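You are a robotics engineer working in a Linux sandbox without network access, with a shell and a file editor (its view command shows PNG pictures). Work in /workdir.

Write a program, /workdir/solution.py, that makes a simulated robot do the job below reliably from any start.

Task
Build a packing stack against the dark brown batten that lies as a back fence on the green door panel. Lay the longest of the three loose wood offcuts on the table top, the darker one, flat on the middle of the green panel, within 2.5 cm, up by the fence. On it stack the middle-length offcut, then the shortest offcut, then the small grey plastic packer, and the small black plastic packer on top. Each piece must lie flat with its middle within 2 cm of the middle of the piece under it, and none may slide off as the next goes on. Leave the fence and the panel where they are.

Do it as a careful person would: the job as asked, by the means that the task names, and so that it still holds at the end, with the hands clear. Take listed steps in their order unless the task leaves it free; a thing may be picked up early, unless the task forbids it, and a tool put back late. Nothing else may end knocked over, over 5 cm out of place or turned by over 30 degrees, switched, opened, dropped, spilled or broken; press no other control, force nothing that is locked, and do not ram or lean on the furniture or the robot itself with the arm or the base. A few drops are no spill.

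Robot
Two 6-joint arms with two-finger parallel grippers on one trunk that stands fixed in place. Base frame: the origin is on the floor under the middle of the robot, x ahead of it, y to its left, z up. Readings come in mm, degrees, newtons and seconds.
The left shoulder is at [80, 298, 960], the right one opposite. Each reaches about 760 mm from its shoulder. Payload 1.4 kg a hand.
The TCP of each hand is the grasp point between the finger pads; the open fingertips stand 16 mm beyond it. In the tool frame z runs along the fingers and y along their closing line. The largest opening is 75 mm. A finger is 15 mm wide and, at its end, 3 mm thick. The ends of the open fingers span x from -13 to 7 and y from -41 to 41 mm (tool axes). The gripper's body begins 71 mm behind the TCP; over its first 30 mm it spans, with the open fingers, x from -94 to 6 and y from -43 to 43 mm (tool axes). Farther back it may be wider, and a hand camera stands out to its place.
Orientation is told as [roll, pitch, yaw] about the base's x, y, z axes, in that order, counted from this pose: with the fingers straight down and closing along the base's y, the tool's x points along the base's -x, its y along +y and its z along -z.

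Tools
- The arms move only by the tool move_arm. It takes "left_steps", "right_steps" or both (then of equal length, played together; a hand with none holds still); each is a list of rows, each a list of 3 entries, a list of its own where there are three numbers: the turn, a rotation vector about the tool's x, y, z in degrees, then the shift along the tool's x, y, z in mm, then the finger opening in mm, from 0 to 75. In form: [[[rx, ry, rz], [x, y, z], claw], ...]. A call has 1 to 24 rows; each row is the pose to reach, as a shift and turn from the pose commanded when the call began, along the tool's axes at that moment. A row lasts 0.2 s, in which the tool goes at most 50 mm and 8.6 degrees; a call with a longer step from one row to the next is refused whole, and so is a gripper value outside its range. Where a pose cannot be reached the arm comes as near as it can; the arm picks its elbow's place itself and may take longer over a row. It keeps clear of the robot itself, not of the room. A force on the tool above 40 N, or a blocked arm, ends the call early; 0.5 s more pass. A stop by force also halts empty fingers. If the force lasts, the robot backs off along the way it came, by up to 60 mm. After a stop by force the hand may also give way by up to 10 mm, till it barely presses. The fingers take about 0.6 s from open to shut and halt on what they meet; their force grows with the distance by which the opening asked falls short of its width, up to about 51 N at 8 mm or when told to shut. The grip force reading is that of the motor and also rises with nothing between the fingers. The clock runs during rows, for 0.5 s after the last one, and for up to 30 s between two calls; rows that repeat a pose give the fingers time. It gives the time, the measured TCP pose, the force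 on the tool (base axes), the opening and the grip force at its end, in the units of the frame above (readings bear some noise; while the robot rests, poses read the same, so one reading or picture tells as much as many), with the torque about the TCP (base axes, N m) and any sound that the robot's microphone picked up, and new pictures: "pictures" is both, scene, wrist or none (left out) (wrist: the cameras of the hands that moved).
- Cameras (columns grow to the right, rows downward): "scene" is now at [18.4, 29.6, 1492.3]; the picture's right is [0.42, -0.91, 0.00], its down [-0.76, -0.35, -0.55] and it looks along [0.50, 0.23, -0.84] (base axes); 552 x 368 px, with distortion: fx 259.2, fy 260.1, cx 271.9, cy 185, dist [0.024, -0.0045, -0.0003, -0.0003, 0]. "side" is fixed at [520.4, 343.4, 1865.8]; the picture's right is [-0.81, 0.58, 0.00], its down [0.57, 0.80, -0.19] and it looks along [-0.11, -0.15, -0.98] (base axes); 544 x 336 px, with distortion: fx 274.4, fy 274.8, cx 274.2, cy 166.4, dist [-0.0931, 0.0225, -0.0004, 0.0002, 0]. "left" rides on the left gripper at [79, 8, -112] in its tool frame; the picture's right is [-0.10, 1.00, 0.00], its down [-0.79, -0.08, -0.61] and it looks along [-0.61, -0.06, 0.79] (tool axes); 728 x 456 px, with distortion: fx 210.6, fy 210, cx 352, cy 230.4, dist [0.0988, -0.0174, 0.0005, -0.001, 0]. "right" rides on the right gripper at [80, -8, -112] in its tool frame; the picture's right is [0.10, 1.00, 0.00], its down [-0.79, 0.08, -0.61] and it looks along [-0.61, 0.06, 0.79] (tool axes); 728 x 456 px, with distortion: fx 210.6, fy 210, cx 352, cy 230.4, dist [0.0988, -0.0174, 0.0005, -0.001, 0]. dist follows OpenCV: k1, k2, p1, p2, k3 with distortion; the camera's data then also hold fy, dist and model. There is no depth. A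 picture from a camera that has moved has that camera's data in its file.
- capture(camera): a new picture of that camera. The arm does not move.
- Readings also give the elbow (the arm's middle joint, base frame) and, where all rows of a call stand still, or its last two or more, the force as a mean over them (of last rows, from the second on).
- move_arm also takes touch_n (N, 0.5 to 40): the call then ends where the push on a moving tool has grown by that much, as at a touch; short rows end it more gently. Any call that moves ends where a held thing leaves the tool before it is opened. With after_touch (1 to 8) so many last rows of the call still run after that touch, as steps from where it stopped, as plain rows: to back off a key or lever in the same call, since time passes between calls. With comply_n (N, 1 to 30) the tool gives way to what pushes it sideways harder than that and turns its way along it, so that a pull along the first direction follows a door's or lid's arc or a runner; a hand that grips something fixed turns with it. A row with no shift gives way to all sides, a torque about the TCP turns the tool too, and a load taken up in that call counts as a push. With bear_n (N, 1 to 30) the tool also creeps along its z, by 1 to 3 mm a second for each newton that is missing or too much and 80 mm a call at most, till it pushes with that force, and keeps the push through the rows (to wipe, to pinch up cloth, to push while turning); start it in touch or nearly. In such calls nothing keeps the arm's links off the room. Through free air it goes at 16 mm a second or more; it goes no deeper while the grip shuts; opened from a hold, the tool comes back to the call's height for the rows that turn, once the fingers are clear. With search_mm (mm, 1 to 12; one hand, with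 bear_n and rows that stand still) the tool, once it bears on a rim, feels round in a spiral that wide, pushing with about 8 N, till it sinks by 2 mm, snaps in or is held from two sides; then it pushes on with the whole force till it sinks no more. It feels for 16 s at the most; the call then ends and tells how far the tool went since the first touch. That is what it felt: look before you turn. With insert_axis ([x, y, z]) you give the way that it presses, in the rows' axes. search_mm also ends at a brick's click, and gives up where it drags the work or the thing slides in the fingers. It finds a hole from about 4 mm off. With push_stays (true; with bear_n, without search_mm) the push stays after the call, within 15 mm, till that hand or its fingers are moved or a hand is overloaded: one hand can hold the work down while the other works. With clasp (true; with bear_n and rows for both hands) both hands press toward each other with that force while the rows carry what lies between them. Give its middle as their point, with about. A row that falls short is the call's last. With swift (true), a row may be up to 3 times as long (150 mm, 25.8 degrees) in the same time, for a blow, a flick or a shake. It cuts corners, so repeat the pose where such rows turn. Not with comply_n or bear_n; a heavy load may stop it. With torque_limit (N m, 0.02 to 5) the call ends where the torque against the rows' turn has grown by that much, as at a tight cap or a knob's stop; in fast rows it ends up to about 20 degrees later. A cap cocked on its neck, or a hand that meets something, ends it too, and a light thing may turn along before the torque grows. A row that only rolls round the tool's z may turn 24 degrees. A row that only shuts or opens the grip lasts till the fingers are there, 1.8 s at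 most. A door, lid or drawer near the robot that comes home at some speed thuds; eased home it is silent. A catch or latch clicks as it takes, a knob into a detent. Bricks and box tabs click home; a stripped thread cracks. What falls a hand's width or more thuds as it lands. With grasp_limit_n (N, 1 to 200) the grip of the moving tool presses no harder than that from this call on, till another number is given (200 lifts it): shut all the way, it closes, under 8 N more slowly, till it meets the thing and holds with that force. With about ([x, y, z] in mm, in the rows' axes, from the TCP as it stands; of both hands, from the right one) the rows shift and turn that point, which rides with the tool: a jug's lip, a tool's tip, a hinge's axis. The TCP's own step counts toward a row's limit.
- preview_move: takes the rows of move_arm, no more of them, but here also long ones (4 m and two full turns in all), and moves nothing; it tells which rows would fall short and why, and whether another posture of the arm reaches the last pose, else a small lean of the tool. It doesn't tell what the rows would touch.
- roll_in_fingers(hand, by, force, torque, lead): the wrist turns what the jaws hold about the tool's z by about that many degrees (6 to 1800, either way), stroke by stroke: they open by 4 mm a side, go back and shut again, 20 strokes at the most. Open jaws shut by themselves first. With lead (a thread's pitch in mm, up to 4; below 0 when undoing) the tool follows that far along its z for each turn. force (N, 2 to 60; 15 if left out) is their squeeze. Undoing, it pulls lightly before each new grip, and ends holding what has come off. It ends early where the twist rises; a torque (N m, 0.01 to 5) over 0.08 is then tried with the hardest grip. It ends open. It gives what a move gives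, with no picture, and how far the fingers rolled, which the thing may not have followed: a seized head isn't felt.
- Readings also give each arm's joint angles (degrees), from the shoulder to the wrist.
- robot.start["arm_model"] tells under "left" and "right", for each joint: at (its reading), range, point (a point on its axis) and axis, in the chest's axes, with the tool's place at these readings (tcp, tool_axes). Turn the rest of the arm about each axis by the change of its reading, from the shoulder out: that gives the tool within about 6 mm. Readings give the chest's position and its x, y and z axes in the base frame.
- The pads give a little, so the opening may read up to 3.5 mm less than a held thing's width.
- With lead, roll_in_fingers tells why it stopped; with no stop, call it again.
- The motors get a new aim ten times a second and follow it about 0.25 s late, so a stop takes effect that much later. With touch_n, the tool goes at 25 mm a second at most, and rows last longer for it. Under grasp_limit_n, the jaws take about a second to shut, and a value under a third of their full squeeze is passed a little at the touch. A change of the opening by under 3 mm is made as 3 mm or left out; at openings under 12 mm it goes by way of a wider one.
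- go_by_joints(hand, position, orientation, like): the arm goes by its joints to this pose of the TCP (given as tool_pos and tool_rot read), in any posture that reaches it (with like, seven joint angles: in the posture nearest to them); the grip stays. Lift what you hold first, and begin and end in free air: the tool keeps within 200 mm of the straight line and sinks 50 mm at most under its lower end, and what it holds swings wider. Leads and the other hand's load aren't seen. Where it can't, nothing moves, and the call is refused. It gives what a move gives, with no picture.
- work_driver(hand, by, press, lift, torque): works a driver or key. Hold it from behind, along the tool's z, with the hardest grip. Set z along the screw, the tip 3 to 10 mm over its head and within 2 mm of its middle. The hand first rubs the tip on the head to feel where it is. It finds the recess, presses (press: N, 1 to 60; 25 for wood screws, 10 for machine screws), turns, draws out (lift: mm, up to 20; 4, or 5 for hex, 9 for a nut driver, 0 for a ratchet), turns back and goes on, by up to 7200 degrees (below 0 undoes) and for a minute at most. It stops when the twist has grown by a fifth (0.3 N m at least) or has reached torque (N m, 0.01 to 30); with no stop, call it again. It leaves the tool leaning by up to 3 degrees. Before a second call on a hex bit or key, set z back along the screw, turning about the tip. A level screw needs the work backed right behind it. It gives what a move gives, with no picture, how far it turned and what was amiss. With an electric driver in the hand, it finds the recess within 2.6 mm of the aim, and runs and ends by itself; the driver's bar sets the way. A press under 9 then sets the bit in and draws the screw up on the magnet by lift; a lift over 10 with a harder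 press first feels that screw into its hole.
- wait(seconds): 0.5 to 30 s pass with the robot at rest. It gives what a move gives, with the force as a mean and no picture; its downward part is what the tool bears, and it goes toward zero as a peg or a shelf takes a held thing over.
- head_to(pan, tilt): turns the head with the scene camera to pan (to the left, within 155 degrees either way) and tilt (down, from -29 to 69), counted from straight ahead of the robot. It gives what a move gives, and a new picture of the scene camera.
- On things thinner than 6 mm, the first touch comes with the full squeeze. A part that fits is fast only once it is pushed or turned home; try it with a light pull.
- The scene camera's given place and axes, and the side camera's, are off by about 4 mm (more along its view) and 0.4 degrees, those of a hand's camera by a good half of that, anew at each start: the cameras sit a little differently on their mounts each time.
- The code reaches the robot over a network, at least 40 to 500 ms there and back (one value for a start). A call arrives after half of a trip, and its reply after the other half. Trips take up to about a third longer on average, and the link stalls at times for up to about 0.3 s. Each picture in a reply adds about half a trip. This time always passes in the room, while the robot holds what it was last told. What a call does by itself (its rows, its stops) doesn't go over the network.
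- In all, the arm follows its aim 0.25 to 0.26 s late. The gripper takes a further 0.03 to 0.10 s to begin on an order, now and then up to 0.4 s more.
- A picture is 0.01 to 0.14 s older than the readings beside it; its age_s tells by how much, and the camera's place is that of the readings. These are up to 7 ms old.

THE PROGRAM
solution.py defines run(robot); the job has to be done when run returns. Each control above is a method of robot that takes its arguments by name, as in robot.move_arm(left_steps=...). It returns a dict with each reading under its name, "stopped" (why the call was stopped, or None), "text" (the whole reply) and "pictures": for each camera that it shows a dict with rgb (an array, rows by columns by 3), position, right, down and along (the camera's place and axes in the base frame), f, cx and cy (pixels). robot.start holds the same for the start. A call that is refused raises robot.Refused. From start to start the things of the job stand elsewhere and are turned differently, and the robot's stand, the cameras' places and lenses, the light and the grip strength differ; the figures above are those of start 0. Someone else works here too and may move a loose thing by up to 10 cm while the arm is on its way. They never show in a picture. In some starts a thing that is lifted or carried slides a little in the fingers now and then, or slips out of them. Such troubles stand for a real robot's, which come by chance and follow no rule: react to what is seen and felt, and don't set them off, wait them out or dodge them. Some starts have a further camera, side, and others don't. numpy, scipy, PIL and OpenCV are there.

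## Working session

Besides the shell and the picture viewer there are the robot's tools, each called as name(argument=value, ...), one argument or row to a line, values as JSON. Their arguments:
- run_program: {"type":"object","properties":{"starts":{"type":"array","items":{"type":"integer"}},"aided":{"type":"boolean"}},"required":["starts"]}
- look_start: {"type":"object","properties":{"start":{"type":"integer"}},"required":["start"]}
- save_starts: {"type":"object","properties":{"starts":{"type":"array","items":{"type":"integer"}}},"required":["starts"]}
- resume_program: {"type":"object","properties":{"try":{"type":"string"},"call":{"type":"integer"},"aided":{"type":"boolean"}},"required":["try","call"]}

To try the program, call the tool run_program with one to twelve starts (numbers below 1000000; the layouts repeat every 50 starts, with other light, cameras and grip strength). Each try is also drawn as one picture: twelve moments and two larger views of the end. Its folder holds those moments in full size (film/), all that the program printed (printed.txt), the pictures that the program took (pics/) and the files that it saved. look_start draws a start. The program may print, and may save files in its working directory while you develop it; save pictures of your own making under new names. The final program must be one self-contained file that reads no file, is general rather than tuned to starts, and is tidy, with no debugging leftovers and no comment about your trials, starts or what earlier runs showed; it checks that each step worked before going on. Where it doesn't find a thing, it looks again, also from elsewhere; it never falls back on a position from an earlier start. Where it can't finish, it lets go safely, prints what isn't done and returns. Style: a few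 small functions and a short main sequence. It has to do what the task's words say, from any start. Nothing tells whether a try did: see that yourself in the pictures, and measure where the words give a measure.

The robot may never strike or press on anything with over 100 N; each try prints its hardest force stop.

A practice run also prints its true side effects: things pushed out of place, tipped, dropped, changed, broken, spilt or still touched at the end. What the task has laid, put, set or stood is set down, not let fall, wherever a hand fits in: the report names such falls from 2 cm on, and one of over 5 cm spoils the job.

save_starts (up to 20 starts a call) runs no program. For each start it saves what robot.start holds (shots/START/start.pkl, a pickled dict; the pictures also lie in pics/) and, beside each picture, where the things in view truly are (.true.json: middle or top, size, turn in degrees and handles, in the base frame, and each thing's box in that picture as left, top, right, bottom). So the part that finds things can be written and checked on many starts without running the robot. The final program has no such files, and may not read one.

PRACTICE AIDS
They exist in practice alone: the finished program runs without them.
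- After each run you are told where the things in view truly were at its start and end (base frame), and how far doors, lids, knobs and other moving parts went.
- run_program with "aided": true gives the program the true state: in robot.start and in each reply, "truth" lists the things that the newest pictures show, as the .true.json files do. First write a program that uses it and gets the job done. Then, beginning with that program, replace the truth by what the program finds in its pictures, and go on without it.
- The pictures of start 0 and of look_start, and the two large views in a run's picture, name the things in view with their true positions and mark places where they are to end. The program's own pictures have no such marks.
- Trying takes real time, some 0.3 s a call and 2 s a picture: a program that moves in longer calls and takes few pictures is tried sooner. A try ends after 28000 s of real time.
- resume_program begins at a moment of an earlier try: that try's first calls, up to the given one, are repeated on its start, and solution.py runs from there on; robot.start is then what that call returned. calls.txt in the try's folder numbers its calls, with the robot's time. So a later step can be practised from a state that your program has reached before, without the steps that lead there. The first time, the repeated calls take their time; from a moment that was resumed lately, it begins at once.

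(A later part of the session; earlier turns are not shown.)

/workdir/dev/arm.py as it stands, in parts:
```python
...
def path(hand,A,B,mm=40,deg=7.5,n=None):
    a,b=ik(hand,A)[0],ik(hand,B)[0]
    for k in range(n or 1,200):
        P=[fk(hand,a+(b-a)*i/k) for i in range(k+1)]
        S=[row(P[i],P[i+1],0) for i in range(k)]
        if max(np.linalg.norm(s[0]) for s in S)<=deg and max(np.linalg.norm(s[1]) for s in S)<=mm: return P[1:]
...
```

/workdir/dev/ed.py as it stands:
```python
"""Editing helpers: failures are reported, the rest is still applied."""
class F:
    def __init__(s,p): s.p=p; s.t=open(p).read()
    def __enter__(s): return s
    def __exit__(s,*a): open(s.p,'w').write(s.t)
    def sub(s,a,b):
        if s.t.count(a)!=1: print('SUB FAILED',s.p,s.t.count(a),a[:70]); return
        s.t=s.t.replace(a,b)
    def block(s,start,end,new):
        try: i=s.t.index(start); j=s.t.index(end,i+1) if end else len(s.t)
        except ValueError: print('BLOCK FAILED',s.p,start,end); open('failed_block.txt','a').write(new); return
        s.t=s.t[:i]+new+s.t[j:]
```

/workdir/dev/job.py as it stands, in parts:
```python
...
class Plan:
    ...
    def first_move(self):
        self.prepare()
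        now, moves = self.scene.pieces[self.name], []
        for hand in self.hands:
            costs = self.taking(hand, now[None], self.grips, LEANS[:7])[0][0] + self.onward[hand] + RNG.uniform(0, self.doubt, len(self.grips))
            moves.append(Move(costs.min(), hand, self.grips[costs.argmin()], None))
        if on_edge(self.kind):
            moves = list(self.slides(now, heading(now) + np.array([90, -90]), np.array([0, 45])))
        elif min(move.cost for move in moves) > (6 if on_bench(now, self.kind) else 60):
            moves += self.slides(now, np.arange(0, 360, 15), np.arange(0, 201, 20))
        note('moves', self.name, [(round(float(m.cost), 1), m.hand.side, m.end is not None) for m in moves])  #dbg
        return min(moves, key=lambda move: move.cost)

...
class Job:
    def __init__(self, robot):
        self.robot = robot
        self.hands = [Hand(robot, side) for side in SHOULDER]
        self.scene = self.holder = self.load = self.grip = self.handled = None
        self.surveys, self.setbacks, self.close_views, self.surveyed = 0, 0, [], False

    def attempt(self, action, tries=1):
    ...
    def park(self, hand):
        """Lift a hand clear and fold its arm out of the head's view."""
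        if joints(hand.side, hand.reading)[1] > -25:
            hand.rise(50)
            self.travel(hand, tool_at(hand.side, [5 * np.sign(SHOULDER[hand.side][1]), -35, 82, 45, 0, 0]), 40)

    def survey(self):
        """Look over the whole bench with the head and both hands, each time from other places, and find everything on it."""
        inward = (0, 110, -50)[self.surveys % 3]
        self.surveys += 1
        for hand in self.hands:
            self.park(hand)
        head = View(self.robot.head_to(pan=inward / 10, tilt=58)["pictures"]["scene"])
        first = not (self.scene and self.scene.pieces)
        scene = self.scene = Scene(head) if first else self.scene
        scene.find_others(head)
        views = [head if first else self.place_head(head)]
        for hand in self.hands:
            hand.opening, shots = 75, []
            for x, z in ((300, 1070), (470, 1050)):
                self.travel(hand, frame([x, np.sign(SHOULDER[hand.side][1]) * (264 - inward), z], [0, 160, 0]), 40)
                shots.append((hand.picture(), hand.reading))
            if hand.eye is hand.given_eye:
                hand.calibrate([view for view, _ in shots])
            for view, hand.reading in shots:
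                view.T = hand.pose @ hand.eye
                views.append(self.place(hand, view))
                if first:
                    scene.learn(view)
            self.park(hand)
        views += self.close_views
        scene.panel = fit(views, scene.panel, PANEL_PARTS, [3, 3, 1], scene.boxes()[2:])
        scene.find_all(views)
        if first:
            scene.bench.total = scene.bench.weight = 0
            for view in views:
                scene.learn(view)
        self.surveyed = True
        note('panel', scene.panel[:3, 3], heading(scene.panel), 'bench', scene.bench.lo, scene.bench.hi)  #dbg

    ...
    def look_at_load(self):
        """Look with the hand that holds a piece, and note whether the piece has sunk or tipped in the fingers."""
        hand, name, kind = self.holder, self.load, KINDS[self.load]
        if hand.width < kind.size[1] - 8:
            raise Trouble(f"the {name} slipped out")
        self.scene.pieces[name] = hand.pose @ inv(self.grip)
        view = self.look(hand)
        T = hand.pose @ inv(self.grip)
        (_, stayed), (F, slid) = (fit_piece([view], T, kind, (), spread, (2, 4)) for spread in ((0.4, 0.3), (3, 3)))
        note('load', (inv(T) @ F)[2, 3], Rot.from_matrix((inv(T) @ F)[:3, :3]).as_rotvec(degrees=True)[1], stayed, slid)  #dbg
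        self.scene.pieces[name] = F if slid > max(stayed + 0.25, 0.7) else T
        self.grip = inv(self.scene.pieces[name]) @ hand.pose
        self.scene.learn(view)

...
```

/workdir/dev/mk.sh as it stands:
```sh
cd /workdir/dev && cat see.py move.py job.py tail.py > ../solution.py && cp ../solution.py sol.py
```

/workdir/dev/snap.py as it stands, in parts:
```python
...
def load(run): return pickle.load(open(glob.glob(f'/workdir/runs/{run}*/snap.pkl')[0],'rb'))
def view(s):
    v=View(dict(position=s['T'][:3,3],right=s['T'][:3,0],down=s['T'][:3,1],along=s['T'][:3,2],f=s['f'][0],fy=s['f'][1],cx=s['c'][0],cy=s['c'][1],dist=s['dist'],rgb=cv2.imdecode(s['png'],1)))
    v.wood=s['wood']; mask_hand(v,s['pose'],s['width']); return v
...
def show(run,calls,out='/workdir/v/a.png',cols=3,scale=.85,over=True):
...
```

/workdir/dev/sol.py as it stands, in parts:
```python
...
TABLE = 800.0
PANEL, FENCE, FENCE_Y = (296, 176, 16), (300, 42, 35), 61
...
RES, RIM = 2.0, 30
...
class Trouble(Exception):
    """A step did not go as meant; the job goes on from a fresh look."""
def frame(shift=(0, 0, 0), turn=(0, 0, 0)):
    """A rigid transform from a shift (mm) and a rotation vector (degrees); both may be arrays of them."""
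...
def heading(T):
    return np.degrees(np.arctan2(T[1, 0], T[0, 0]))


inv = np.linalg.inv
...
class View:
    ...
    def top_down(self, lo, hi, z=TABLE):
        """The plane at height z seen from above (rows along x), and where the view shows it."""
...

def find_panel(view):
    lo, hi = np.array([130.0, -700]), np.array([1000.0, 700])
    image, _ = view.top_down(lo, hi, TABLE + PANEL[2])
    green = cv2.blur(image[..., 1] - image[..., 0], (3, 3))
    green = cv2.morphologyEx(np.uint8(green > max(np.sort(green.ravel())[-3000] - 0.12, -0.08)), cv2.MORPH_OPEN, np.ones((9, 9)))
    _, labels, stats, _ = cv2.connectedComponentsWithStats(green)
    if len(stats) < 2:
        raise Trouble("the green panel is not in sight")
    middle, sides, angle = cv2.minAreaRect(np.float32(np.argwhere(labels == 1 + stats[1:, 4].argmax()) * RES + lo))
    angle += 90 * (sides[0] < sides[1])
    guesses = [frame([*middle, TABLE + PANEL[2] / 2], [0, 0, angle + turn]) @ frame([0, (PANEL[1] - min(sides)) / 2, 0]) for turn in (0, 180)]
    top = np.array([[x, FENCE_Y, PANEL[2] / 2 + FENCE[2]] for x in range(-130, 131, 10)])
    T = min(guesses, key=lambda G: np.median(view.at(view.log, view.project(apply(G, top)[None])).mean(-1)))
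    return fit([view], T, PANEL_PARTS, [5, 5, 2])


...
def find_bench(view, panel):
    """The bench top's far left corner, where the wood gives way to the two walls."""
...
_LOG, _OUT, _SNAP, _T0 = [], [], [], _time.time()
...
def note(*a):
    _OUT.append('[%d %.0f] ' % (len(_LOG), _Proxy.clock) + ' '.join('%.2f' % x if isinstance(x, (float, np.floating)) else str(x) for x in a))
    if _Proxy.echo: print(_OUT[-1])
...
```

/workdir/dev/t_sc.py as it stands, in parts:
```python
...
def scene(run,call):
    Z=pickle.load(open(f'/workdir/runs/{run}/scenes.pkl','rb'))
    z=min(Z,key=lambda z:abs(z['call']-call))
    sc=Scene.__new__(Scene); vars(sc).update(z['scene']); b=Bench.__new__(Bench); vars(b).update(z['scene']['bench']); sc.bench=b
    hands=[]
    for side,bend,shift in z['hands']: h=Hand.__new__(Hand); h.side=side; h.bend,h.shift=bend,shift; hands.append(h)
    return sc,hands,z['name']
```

View /workdir/v/a.png

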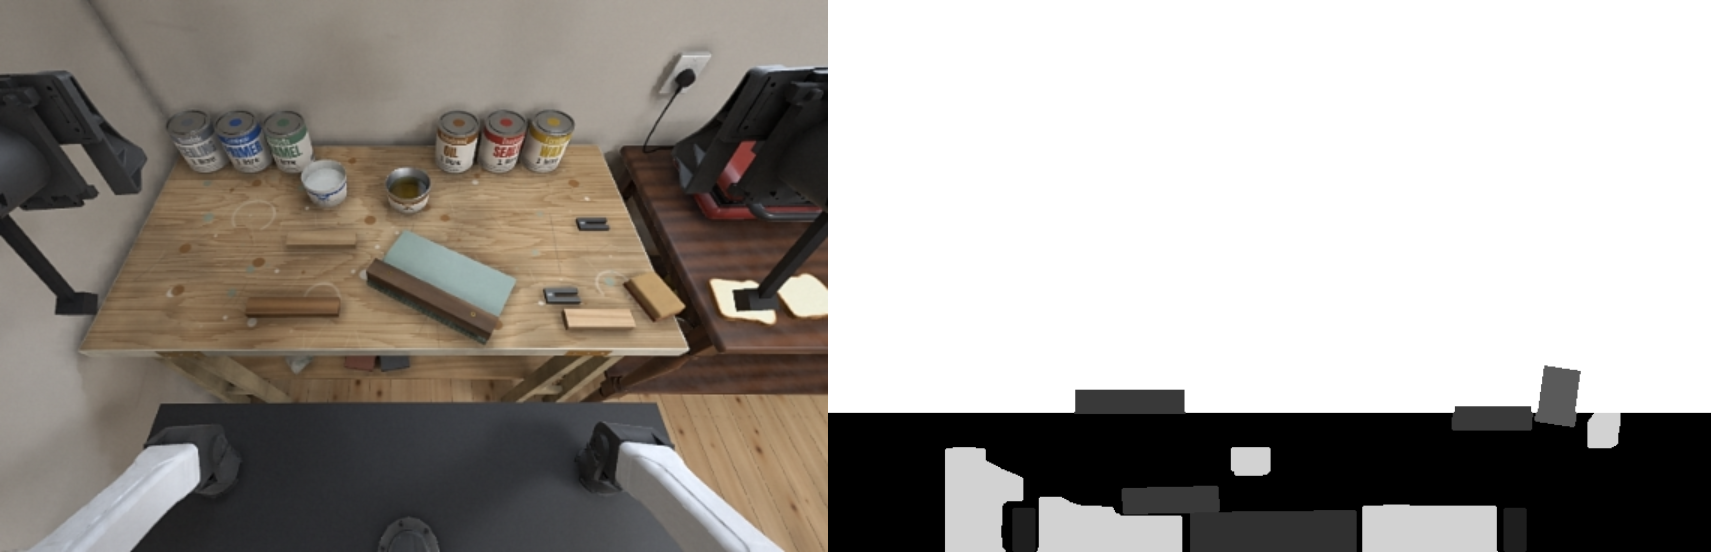

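```bash
cd /workdir/dev; export OMP_NUM_THREADS=1 OPENBLAS_NUM_THREADS=1
cat > e.py <<'EOF'
from ed import F
with F('see.py') as s:
    s.block('def find_panel(view):','    angle += 90 *','''def find_panel(view):
    """The panel is the greenish patch that comes nearest to its size; its fence is the darker long side."""
    lo, bare = np.array([130.0, -700]), np.array([PANEL[1] - FENCE[1], PANEL[0]])
    image = view.top_down(lo, -lo + [1130, 0], TABLE + PANEL[2])[0]
    green, patches = cv2.blur(image[..., 1] - image[..., 0], (3, 3)), []
    for least in np.arange(-0.2, 0.3, 0.03):
        mask = cv2.morphologyEx(np.uint8(green > least), cv2.MORPH_OPEN, np.ones((9, 9)))
        for rim in cv2.findContours(mask, cv2.RETR_LIST, cv2.CHAIN_APPROX_SIMPLE)[0]:
            box = cv2.minAreaRect(np.float32(rim[:, 0, ::-1] * RES + lo))
            patches.append((abs(np.sort(box[1]) / bare - 1).sum() + 2 - 2 * cv2.contourArea(rim) * RES ** 2 / (np.prod(box[1]) + 1), box))
    misfit, (middle, sides, angle) = min(patches, default=(np.inf, [0, 0, 0]))
    note('panel misfit', misfit, min(m for m, b in patches if np.hypot(*np.subtract(b[0], middle)) > 100))  #dbg
    if misfit > 0.6:
        raise Trouble("the green panel is not in sight")
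''')
    s.sub('lo, -lo + [1130, 0], TABLE','lo, [1000, 700], TABLE')
EOF
python e.py && sh mk.sh
cat > t_pan.py <<'EOF'
import glob,pickle,os,collections,sol
from sol import *
C='/workdir/v/heads.pkl'; H=pickle.load(open(C,'rb')) if os.path.exists(C) else {}
for d in sorted(glob.glob('/workdir/runs/0*')):
    if d in H or not os.path.exists(d+'/snap.pkl'): continue
    try:
        st,L=pickle.load(open(d+'/log.pkl','rb')); c=next(c for n,k,c in L if n=='head_to')
        H[d]=(c['pictures']['scene'],next(t for t in c['truth'] if t['name']=='small door'))
    except Exception as e: H[d]=None
pickle.dump(H,open(C,'wb'))
seen=set(); hi=collections.defaultdict(list); rows=[]
for d,h in H.items():
    n=int(d.split('start')[1])
    if h is None or n in seen: continue
    seen.add(n); p,t=h; v=View(dict(p,rgb=cv2.imdecode(p['rgb'],1)))
    try: T=find_panel(v)
    except Trouble as e: print(d,e,sol._OUT[-1]); continue
    e=T[:2,3]-t['centre'][:2]; a=(heading(T)-t['yaw']+180)%360-180
    b=find_bench(v,T); hi[n%50].append(b-e)
    rows.append((n,np.hypot(*e),abs(a),*map(float,sol._OUT[-1].split()[-2:])))
R=np.array(rows); print(len(R)); np.set_printoptions(precision=2)
for k,sg in ((1,-1),(2,-1),(3,-1),(4,1)): print(R[np.argsort(sg*R[:,k])[:4]][:,[0,k]].tolist().__repr__()[:200])
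print([(k,np.ptp(v,axis=0).round()) for k,v in hi.items() if np.ptp(v,axis=0).max()>14])
EOF
python t_pan.py; python -c "
import snap; snap.show('021_start100',[34,40,49],cols=3)"; python snap.py 021_start100 | sed -n 2,12p
```

```text
62
[[100.0, 16.260492851012224], [58.0, 13.130125763950733], [70.0, 12.304685952724297], [19.0, 12.1041753462206]]
[[54.0, 1.2209855889546475], [33.0, 0.9398097823933824], [20.0, 0.8458417441054848], [18.0, 0.7956423957324432]]
[[20.0, 0.26], [30.0, 0.26], [57.0, 0.25], [7.0, 0.24]]
[[5.0, 0.56], [109.0, 0.62], [27.0, 0.66], [8.0, 0.7]]
[(8, array([16.,  2.])), (0, array([20.,  8.]))]
15  san[450,-317,815,-160,0]
32  oak[347,446,838,-90,0]
34  oak[590,226,891,-90,12]
40  oak[594,221,844,-92,14]
43  oak[592,221,897,-92,15]
45  oak[591,222,885,-92,14]
49  oak[594,222,839,-91,12]
52  oak[592,222,898,-91,13]
54  oak[436,240,834,-95,6]
59  oak[433,242,819,-95,5]
64  oak[431,241,809,-95,0]
```

View /workdir/v/a.png

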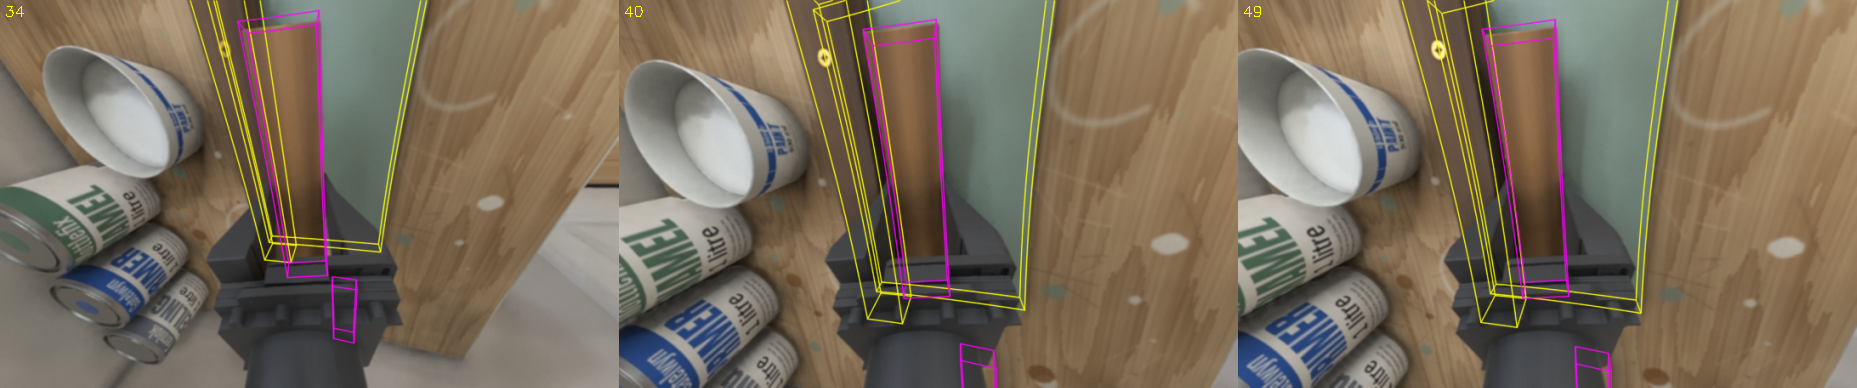

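```bash
cd /workdir/dev; export OMP_NUM_THREADS=1 OPENBLAS_NUM_THREADS=1; sed -i 's/if misfit > 0.6:/if misfit > 0.5:/' see.py; sh mk.sh; python snap.py 021_start104 | grep pin | sed -n 2,20p | cut -c1-90; grep -vE "settle|look |shades|check" /workdir/runs/021_start104/notes.txt | grep -B16 -A32 -m1 "does not get down" | cut -c1-120
```

```text
81  pin[353,-312,809,-90,0]
84  pin[359,-328,809,-90,0]
114  pin[357,-328,837,-90,0]
116  pin[411,10,903,-73,0]
119  pin[410,17,882,-74,15]
122  pin[409,17,911,-74,15]
124  pin[408,17,894,-74,14]
128  pin[410,16,874,-74,9]
131  ply[409,19,844,-73,0] pin[410,16,904,-74,9]
134  pin[407,16,925,-74,9]
137  pin[406,14,944,-75,9]
140  pin[404,12,963,-75,10]
143  pin[429,-202,846,-175,8]
146  pin[431,-206,824,-176,9]
151  pin[429,-206,809,-176,0]
165  pin[426,-208,836,-176,0]
167  pin[414,10,903,-75,1]
171  pin[407,17,882,-73,0]
181  pin[407,17,863,-73,0]
[99 253] aim 0.00 [ 357.7 -324.1  820.5] 70.00
[102 290] spot short offcut [ 0.1 -0.   0. ] 90.39 [1.42, -0.17]
[102 290] aim 0.00 [ 357.7 -324.2  820.5] 70.00
[105 295] spot short offcut [0.1 0.  0. ] 90.19 [1.25, -0.18, -0.13]
[105 295] aim 0.00 [ 357.9 -324.2  820.5] 70.00
[108 301] spot short offcut [-0.   0.2  0. ] 90.24 [1.1, -0.09, -0.19]
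[110 305] grasp at [0.9 0.2 0.5] 0.26
[112 308] width 41.00
[114 309] load -3.16 -2.84 0.71 0.96
[114 309] destination [408.2  21.5 863.5] 106.23
[114 309] aim 0.00 [409.2  18.1 874.7] 58.00
[116 316] load 12.54 -16.81 0.50 1.03
[116 316] aim 0.22 [409.2  18.2 864.3] 58.00
[119 321] load -2.80 -0.01 0.90 0.92
[119 321] aim 0.23 [409.2  18.2 864.3] 58.00
[119 321] release at [-0.1 -0.5 30. ] 0.82 True
[119 321] TROUBLE the short offcut does not get down to its place
[122 325] load -3.01 -0.07 0.92 0.94
[122 325] destination [408.2  21.5 863.5] 106.23
[122 325] aim 0.21 [409.2  18.2 864.3] 58.00
[124 328] load -3.05 -0.06 0.94 0.94
[124 328] aim 0.22 [409.2  18.2 864.3] 58.00
[128 333] load -7.93 -0.16 0.78 0.99
[128 333] aim 0.22 [409.2  18.2 864.3] 58.00
[128 333] release at [-0.7 -2.  22.3] 0.77 True
[128 333] TROUBLE the short offcut does not get down to its place
[131 337] load -7.78 -0.09 0.79 1.01
[131 337] destination [ 334.4 -303.2  809.5] -150.42
[131 337] aim inf [ 337.3 -301.5  809.2] 0.00
[131 337] TROUBLE no room to lay the short offcut down
[134 342] load -8.23 -0.13 0.82 1.06
[134 342] destination [658.5  31.7 809.5] 29.10
[134 342] aim inf [655.5  30.1 809.2] 0.00
[134 342] TROUBLE no room to lay the short offcut down
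[137 346] load -8.63 -0.02 0.84 1.08
[137 346] destination [606.3 393.6 809.5] 102.89
[137 346] aim inf [607.1 390.3 809.2] 0.00
[137 346] TROUBLE no room to lay the short offcut down
[140 351] load -7.57 -0.41 0.85 1.12
[140 351] destination [ 429.4 -199.6  809.5] 4.24
[140 351] aim 0.00 [ 426.  -199.9  816.8] 58.00
[143 363] load -5.16 1.06 0.41 0.41
[143 363] aim 0.00 [ 426.  -199.9  816.8] 58.00
[146 366] load -1.15 0.31 0.58 0.57
[146 366] aim 0.00 [ 426.  -199.9  816.8] 58.00
[147 369] release at [ 0.3  0.5 12.8] 0.22 True
[151 373] spot short offcut [-2.2 -1.4  0. ] 4.31 [1.45, 0.15, 0.11]
[151 373] LAID short offcut [ 427.5 -200.6  809.5] False
[151 373] moves short offcut [(12.9, 'left', False), (1.2, 'right', False)]
```

```bash
cd /workdir/dev; export OMP_NUM_THREADS=1 OPENBLAS_NUM_THREADS=1; cat > t_load.py <<'EOF'
import glob,pickle,sys,sol,snap
from sol import *
KEY={'long':'oak','middle':'ply','short':'pin','grey':'pac','black':'pac'}
rows=[]
for d in sorted(sum([glob.glob(f'/workdir/runs/{a}_*') for a in ('014','015','016','017','018','021')],[])):
    S=pickle.load(open(d+'/snap.pkl','rb')); N={}
    for l in open(d+'/notes.txt'):
        if '] load' in l: N[int(l[1:].split()[0])]=list(map(float,l.split()[3:]))
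    first=None
    for s in S:
        if not s['held']: first=None
        if s['held'] and s['call'] in N:
            name,grip=s['held']; T=s['pose']@inv(grip)
            ts=[t for t in s['truth'] if t['name'][:3]==KEY[name.split()[0]]]
            if not ts: continue
            t=min(ts,key=lambda t:np.linalg.norm(T[:3,3]-t['centre']))
            if first is None: first=grip
            rows.append(dict(run=d[14:],s={k:v for k,v in s.items() if k!='truth'},t=t,n=N[s['call']],first=first))
pickle.dump(rows,open('/workdir/v/loads.pkl','wb'))
def err(T,t):
    tilt=np.degrees(np.arccos(abs(T[2,2]).clip(0,1))); tt=min(t['tilt'],180-t['tilt'])
    return T[2,3]-t['centre'][2],tilt-tt
acc=0
for r in rows:
    s,n=r['s'],r['n']; T=s['pose']@inv(s['held'][1]); F=T@frame([0,0,n[0]],[0,n[1],0]); a=n[3]>max(n[2]+.25,.7)
    e0,e1=err(T,r['t']),err(F,r['t'])
    if a or abs(e0[1])>6 or abs(e0[0])>8:
        if 'packer' not in s['held'][0] or 1: print(r['run'][:3]+r['run'][9:],s['call'],s['held'][0][:2],'ACC' if a else '   ','%.0f %.0f -> %.0f %.0f'%(*e0,*e1),n[2:],end=' | ' if acc%2==0 else '\n'); acc+=1
print(len(rows)); print(rows[0]['t'])
EOF
python t_load.py | head -70
```

```text
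0141 35 lo ACC 10 -1 -> 2 -1 [0.7, 1.71] | 0141 184 bl     -0 6 -> -1 7 [1.25, 1.25]
01410 113 sh ACC -1 0 -> 0 3 [0.56, 0.84] | 01411 64 mi ACC 10 -7 -> 3 -0 [0.77, 1.18]
01411 100 sh ACC 6 -1 -> -0 1 [0.45, 0.84] | 01419 119 lo ACC 5 -0 -> -1 0 [0.7, 1.21]
01419 209 lo ACC 3 -5 -> 1 -0 [0.25, 0.88] | 01426 86 mi ACC 7 -0 -> 0 -1 [0.52, 1.02]
01514 63 mi ACC 0 0 -> -2 2 [0.53, 0.97] | 01514 66 mi ACC 5 -2 -> -1 -2 [0.81, 1.15]
01514 168 gr ACC 0 0 -> -0 3 [1.21, 1.65] | 01521 61 mi ACC 1 1 -> 5 8 [0.75, 1.11]
01523 132 gr ACC -1 0 -> -2 4 [1.18, 1.57] | 01523 167 bl ACC -0 0 -> -5 1 [1.01, 1.41]
01630 126 gr ACC 1 -1 -> 4 1 [1.01, 1.5] | 01631 269 bl ACC -2 -2 -> -3 2 [1.02, 1.28]
01634 33 lo ACC 5 -0 -> -1 1 [0.38, 0.83] | 01658 121 gr ACC -1 1 -> -8 2 [0.42, 1.22]
01669 36 lo ACC 0 -1 -> -3 -1 [1.02, 1.37] | 01670 60 lo ACC 5 0 -> -2 -0 [0.51, 0.96]
01676 187 gr     -1 11 -> -3 11 [1.18, 1.18] | 01676 189 gr ACC 0 -4 -> -2 3 [1.09, 1.35]
01751 30 lo ACC -0 -0 -> -3 -0 [0.73, 1.01] | 01757 235 mi     -2 -8 -> -1 -7 [0.51, 0.52]
01851 34 lo ACC -1 -0 -> -4 -0 [0.69, 1.1] | 01851 75 lo ACC -1 0 -> -4 -0 [0.67, 1.06]
01851 250 bl     -0 7 -> 3 7 [1.1, 1.07] | 01852 38 lo ACC 0 -0 -> -3 0 [0.74, 1.13]
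01852 206 gr ACC 0 1 -> -1 4 [1.13, 1.52] | 01852 259 bl ACC 1 0 -> -1 4 [0.92, 1.33]
01854 60 mi     -0 9 -> -1 9 [1.02, 1.03] | 01854 214 mi ACC 20 13 -> 12 18 [0.44, 0.75]
01854 216 mi     11 -15 -> 7 -15 [0.87, 0.81] | 01854 225 mi     8 1 -> -1 7 [0.63, 0.73]
01854 227 mi     9 0 -> -4 2 [0.69, 0.75] | 01854 236 mi     9 1 -> 4 2 [0.92, 1.0]
01854 391 mi ACC 4 0 -> 1 1 [0.6, 1.14] | 01854 400 mi ACC 3 -7 -> 1 -1 [0.48, 0.93]
01854 439 mi ACC 5 -10 -> -5 -5 [0.57, 1.16] | 01854 515 mi ACC 4 -9 -> 9 -7 [0.48, 0.92]
01854 518 mi     9 -7 -> 8 -6 [0.96, 0.96] | 01854 520 mi ACC 10 -4 -> 3 -3 [0.48, 0.81]
01854 557 mi     4 -9 -> 11 -9 [0.75, 0.77] | 01854 559 mi     4 -9 -> 23 -2 [0.35, 0.52]
01854 565 mi     5 -7 -> 13 -5 [0.45, 0.6] | 01854 693 sh     6 13 -> 6 8 [0.64, 0.88]
01854 695 sh ACC 6 -10 -> 7 -5 [0.51, 0.83] | 01857 218 sh     -1 8 -> -4 11 [0.52, 0.31]
01857 220 sh     -0 -7 -> 2 -6 [0.6, 0.58] | 01857 223 sh     -0 -9 -> 5 -8 [0.59, 0.55]
01859 129 mi ACC -1 0 -> 3 2 [0.84, 1.11] | 01859 299 bl     1 -6 -> 9 -3 [0.8, 0.81]
01859 301 bl     39 3 -> 40 4 [0.77, 0.86] | 01859 306 bl     28 -1 -> 37 3 [0.24, 0.26]
01861 137 sh     29 0 -> 27 1 [0.42, 0.54] | 01861 359 gr     -14 -1 -> -10 5 [1.02, 1.05]
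01864 188 gr ACC -0 0 -> -1 4 [1.1, 1.54] | 01866 400 bl     10 0 -> 12 6 [1.25, 0.99]
01866 402 bl     10 1 -> 9 1 [1.2, 1.2] | 01866 407 bl     9 0 -> 8 0 [1.3, 1.3]
01873 33 lo ACC 1 2 -> 4 2 [0.62, 0.88] | 01873 153 sh     11 1 -> 1 1 [0.77, 1.0]
01873 156 sh     11 0 -> 1 1 [0.91, 1.03] | 01873 182 gr ACC 1 1 -> 0 4 [1.02, 1.48]
021100 34 lo ACC 5 -1 -> 11 4 [0.54, 1.04] | 021100 40 lo     11 -3 -> 9 -3 [1.11, 1.11]
021100 43 lo     12 -3 -> -0 1 [0.88, 1.05] | 021100 45 lo     12 -3 -> 1 0 [1.03, 1.1]
021100 49 lo     11 -2 -> 10 -1 [1.18, 1.18] | 021100 52 lo     12 -1 -> 7 -1 [0.85, 1.06]
021100 54 lo     10 -6 -> -3 1 [0.43, 0.67] | 021100 59 lo     10 -5 -> 14 2 [0.39, 0.47]
021101 95 mi ACC 6 -0 -> 2 -0 [0.41, 0.83] | 021101 236 bl ACC 0 6 -> -6 7 [0.54, 1.22]
021101 239 bl     -6 -7 -> 0 -1 [1.14, 1.32] | 021101 244 bl     -5 -7 -> 0 0 [1.18, 1.27]
021102 177 bl ACC 1 0 -> -5 2 [0.59, 0.9] | 021104 58 mi     -2 7 -> -8 8 [0.68, 0.74]
021104 116 sh ACC -1 0 -> 12 17 [0.5, 1.03] | 021104 119 sh     13 -11 -> 10 -11 [0.9, 0.92]
021104 122 sh     12 -10 -> 9 -10 [0.92, 0.94] | 021104 124 sh     12 -9 -> 9 -9 [0.94, 0.94]
021104 128 sh     13 -5 -> 5 -5 [0.78, 0.99] | 021104 131 sh     13 -5 -> 5 -5 [0.79, 1.01]
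021104 134 sh     12 -4 -> 4 -4 [0.82, 1.06] | 021104 137 sh     12 -1 -> 3 -1 [0.84, 1.08]
021104 140 sh ACC 11 -0 -> 4 -0 [0.85, 1.12] | 021104 143 sh     4 -7 -> -1 -8 [0.41, 0.41]
021104 146 sh     4 -9 -> 3 -9 [0.58, 0.57] | 021104 200 gr ACC 0 -0 -> -2 3 [1.03, 1.59]
021105 236 bl ACC 1 0 -> 2 4 [0.86, 1.18] | 021109 68 mi ACC 5 0 -> 4 1 [0.71, 1.03]
021111 100 sh ACC 1 0 -> 4 4 [0.46, 1.0] | 1032
{'name': 'oak offcut', 'centre': [288.0, 151.0, 832.0], 'size': [200.0, 42.0, 19.0], 'yaw': -90.0, 'tilt': 1, 'foot_top_z': [821.0, 844.0]}
```

```bash
cd /workdir/dev; export OMP_NUM_THREADS=1 OPENBLAS_NUM_THREADS=1
cat > e.py <<'EOF'
from ed import F
with F('job.py') as s:
    s.sub('''F if slid > max(stayed + 0.25, 0.7) else T''','''F if slid > max(stayed + 0.25, 0.7) and F[2, 3] < T[2, 3] + 2 else T''')
    s.sub('''        first = not (self.scene and self.scene.pieces)
''','''        first = not self.begun
''')
    s.sub('''        self.surveys, self.setbacks, self.close_views, self.surveyed = 0, 0, [], False
''','''        self.surveys, self.setbacks, self.close_views = 0, 0, []
        self.begun = self.surveyed = False
''')
    s.sub('''        for hand in self.hands:
            if hand is not move.hand:
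                self.park(hand)
''','''        self.begun = True
        for hand in self.hands:
            if hand is not move.hand:
                self.park(hand)
''')
    s.sub('''        views += self.close_views
''','''        views += [] if first else self.close_views
''')
EOF
python e.py && sh mk.sh; sed -n '/def survey/,/def place_head/p' job.py | head -8
```

```text
    def survey(self):
        """Look over the whole bench with the head and both hands, each time from other places, and find everything on it."""
        inward = (0, 110, -50)[self.surveys % 3]
        self.surveys += 1
        for hand in self.hands:
            self.park(hand)
        head = View(self.robot.head_to(pan=inward / 10, tilt=58)["pictures"]["scene"])
        first = not self.begun
```

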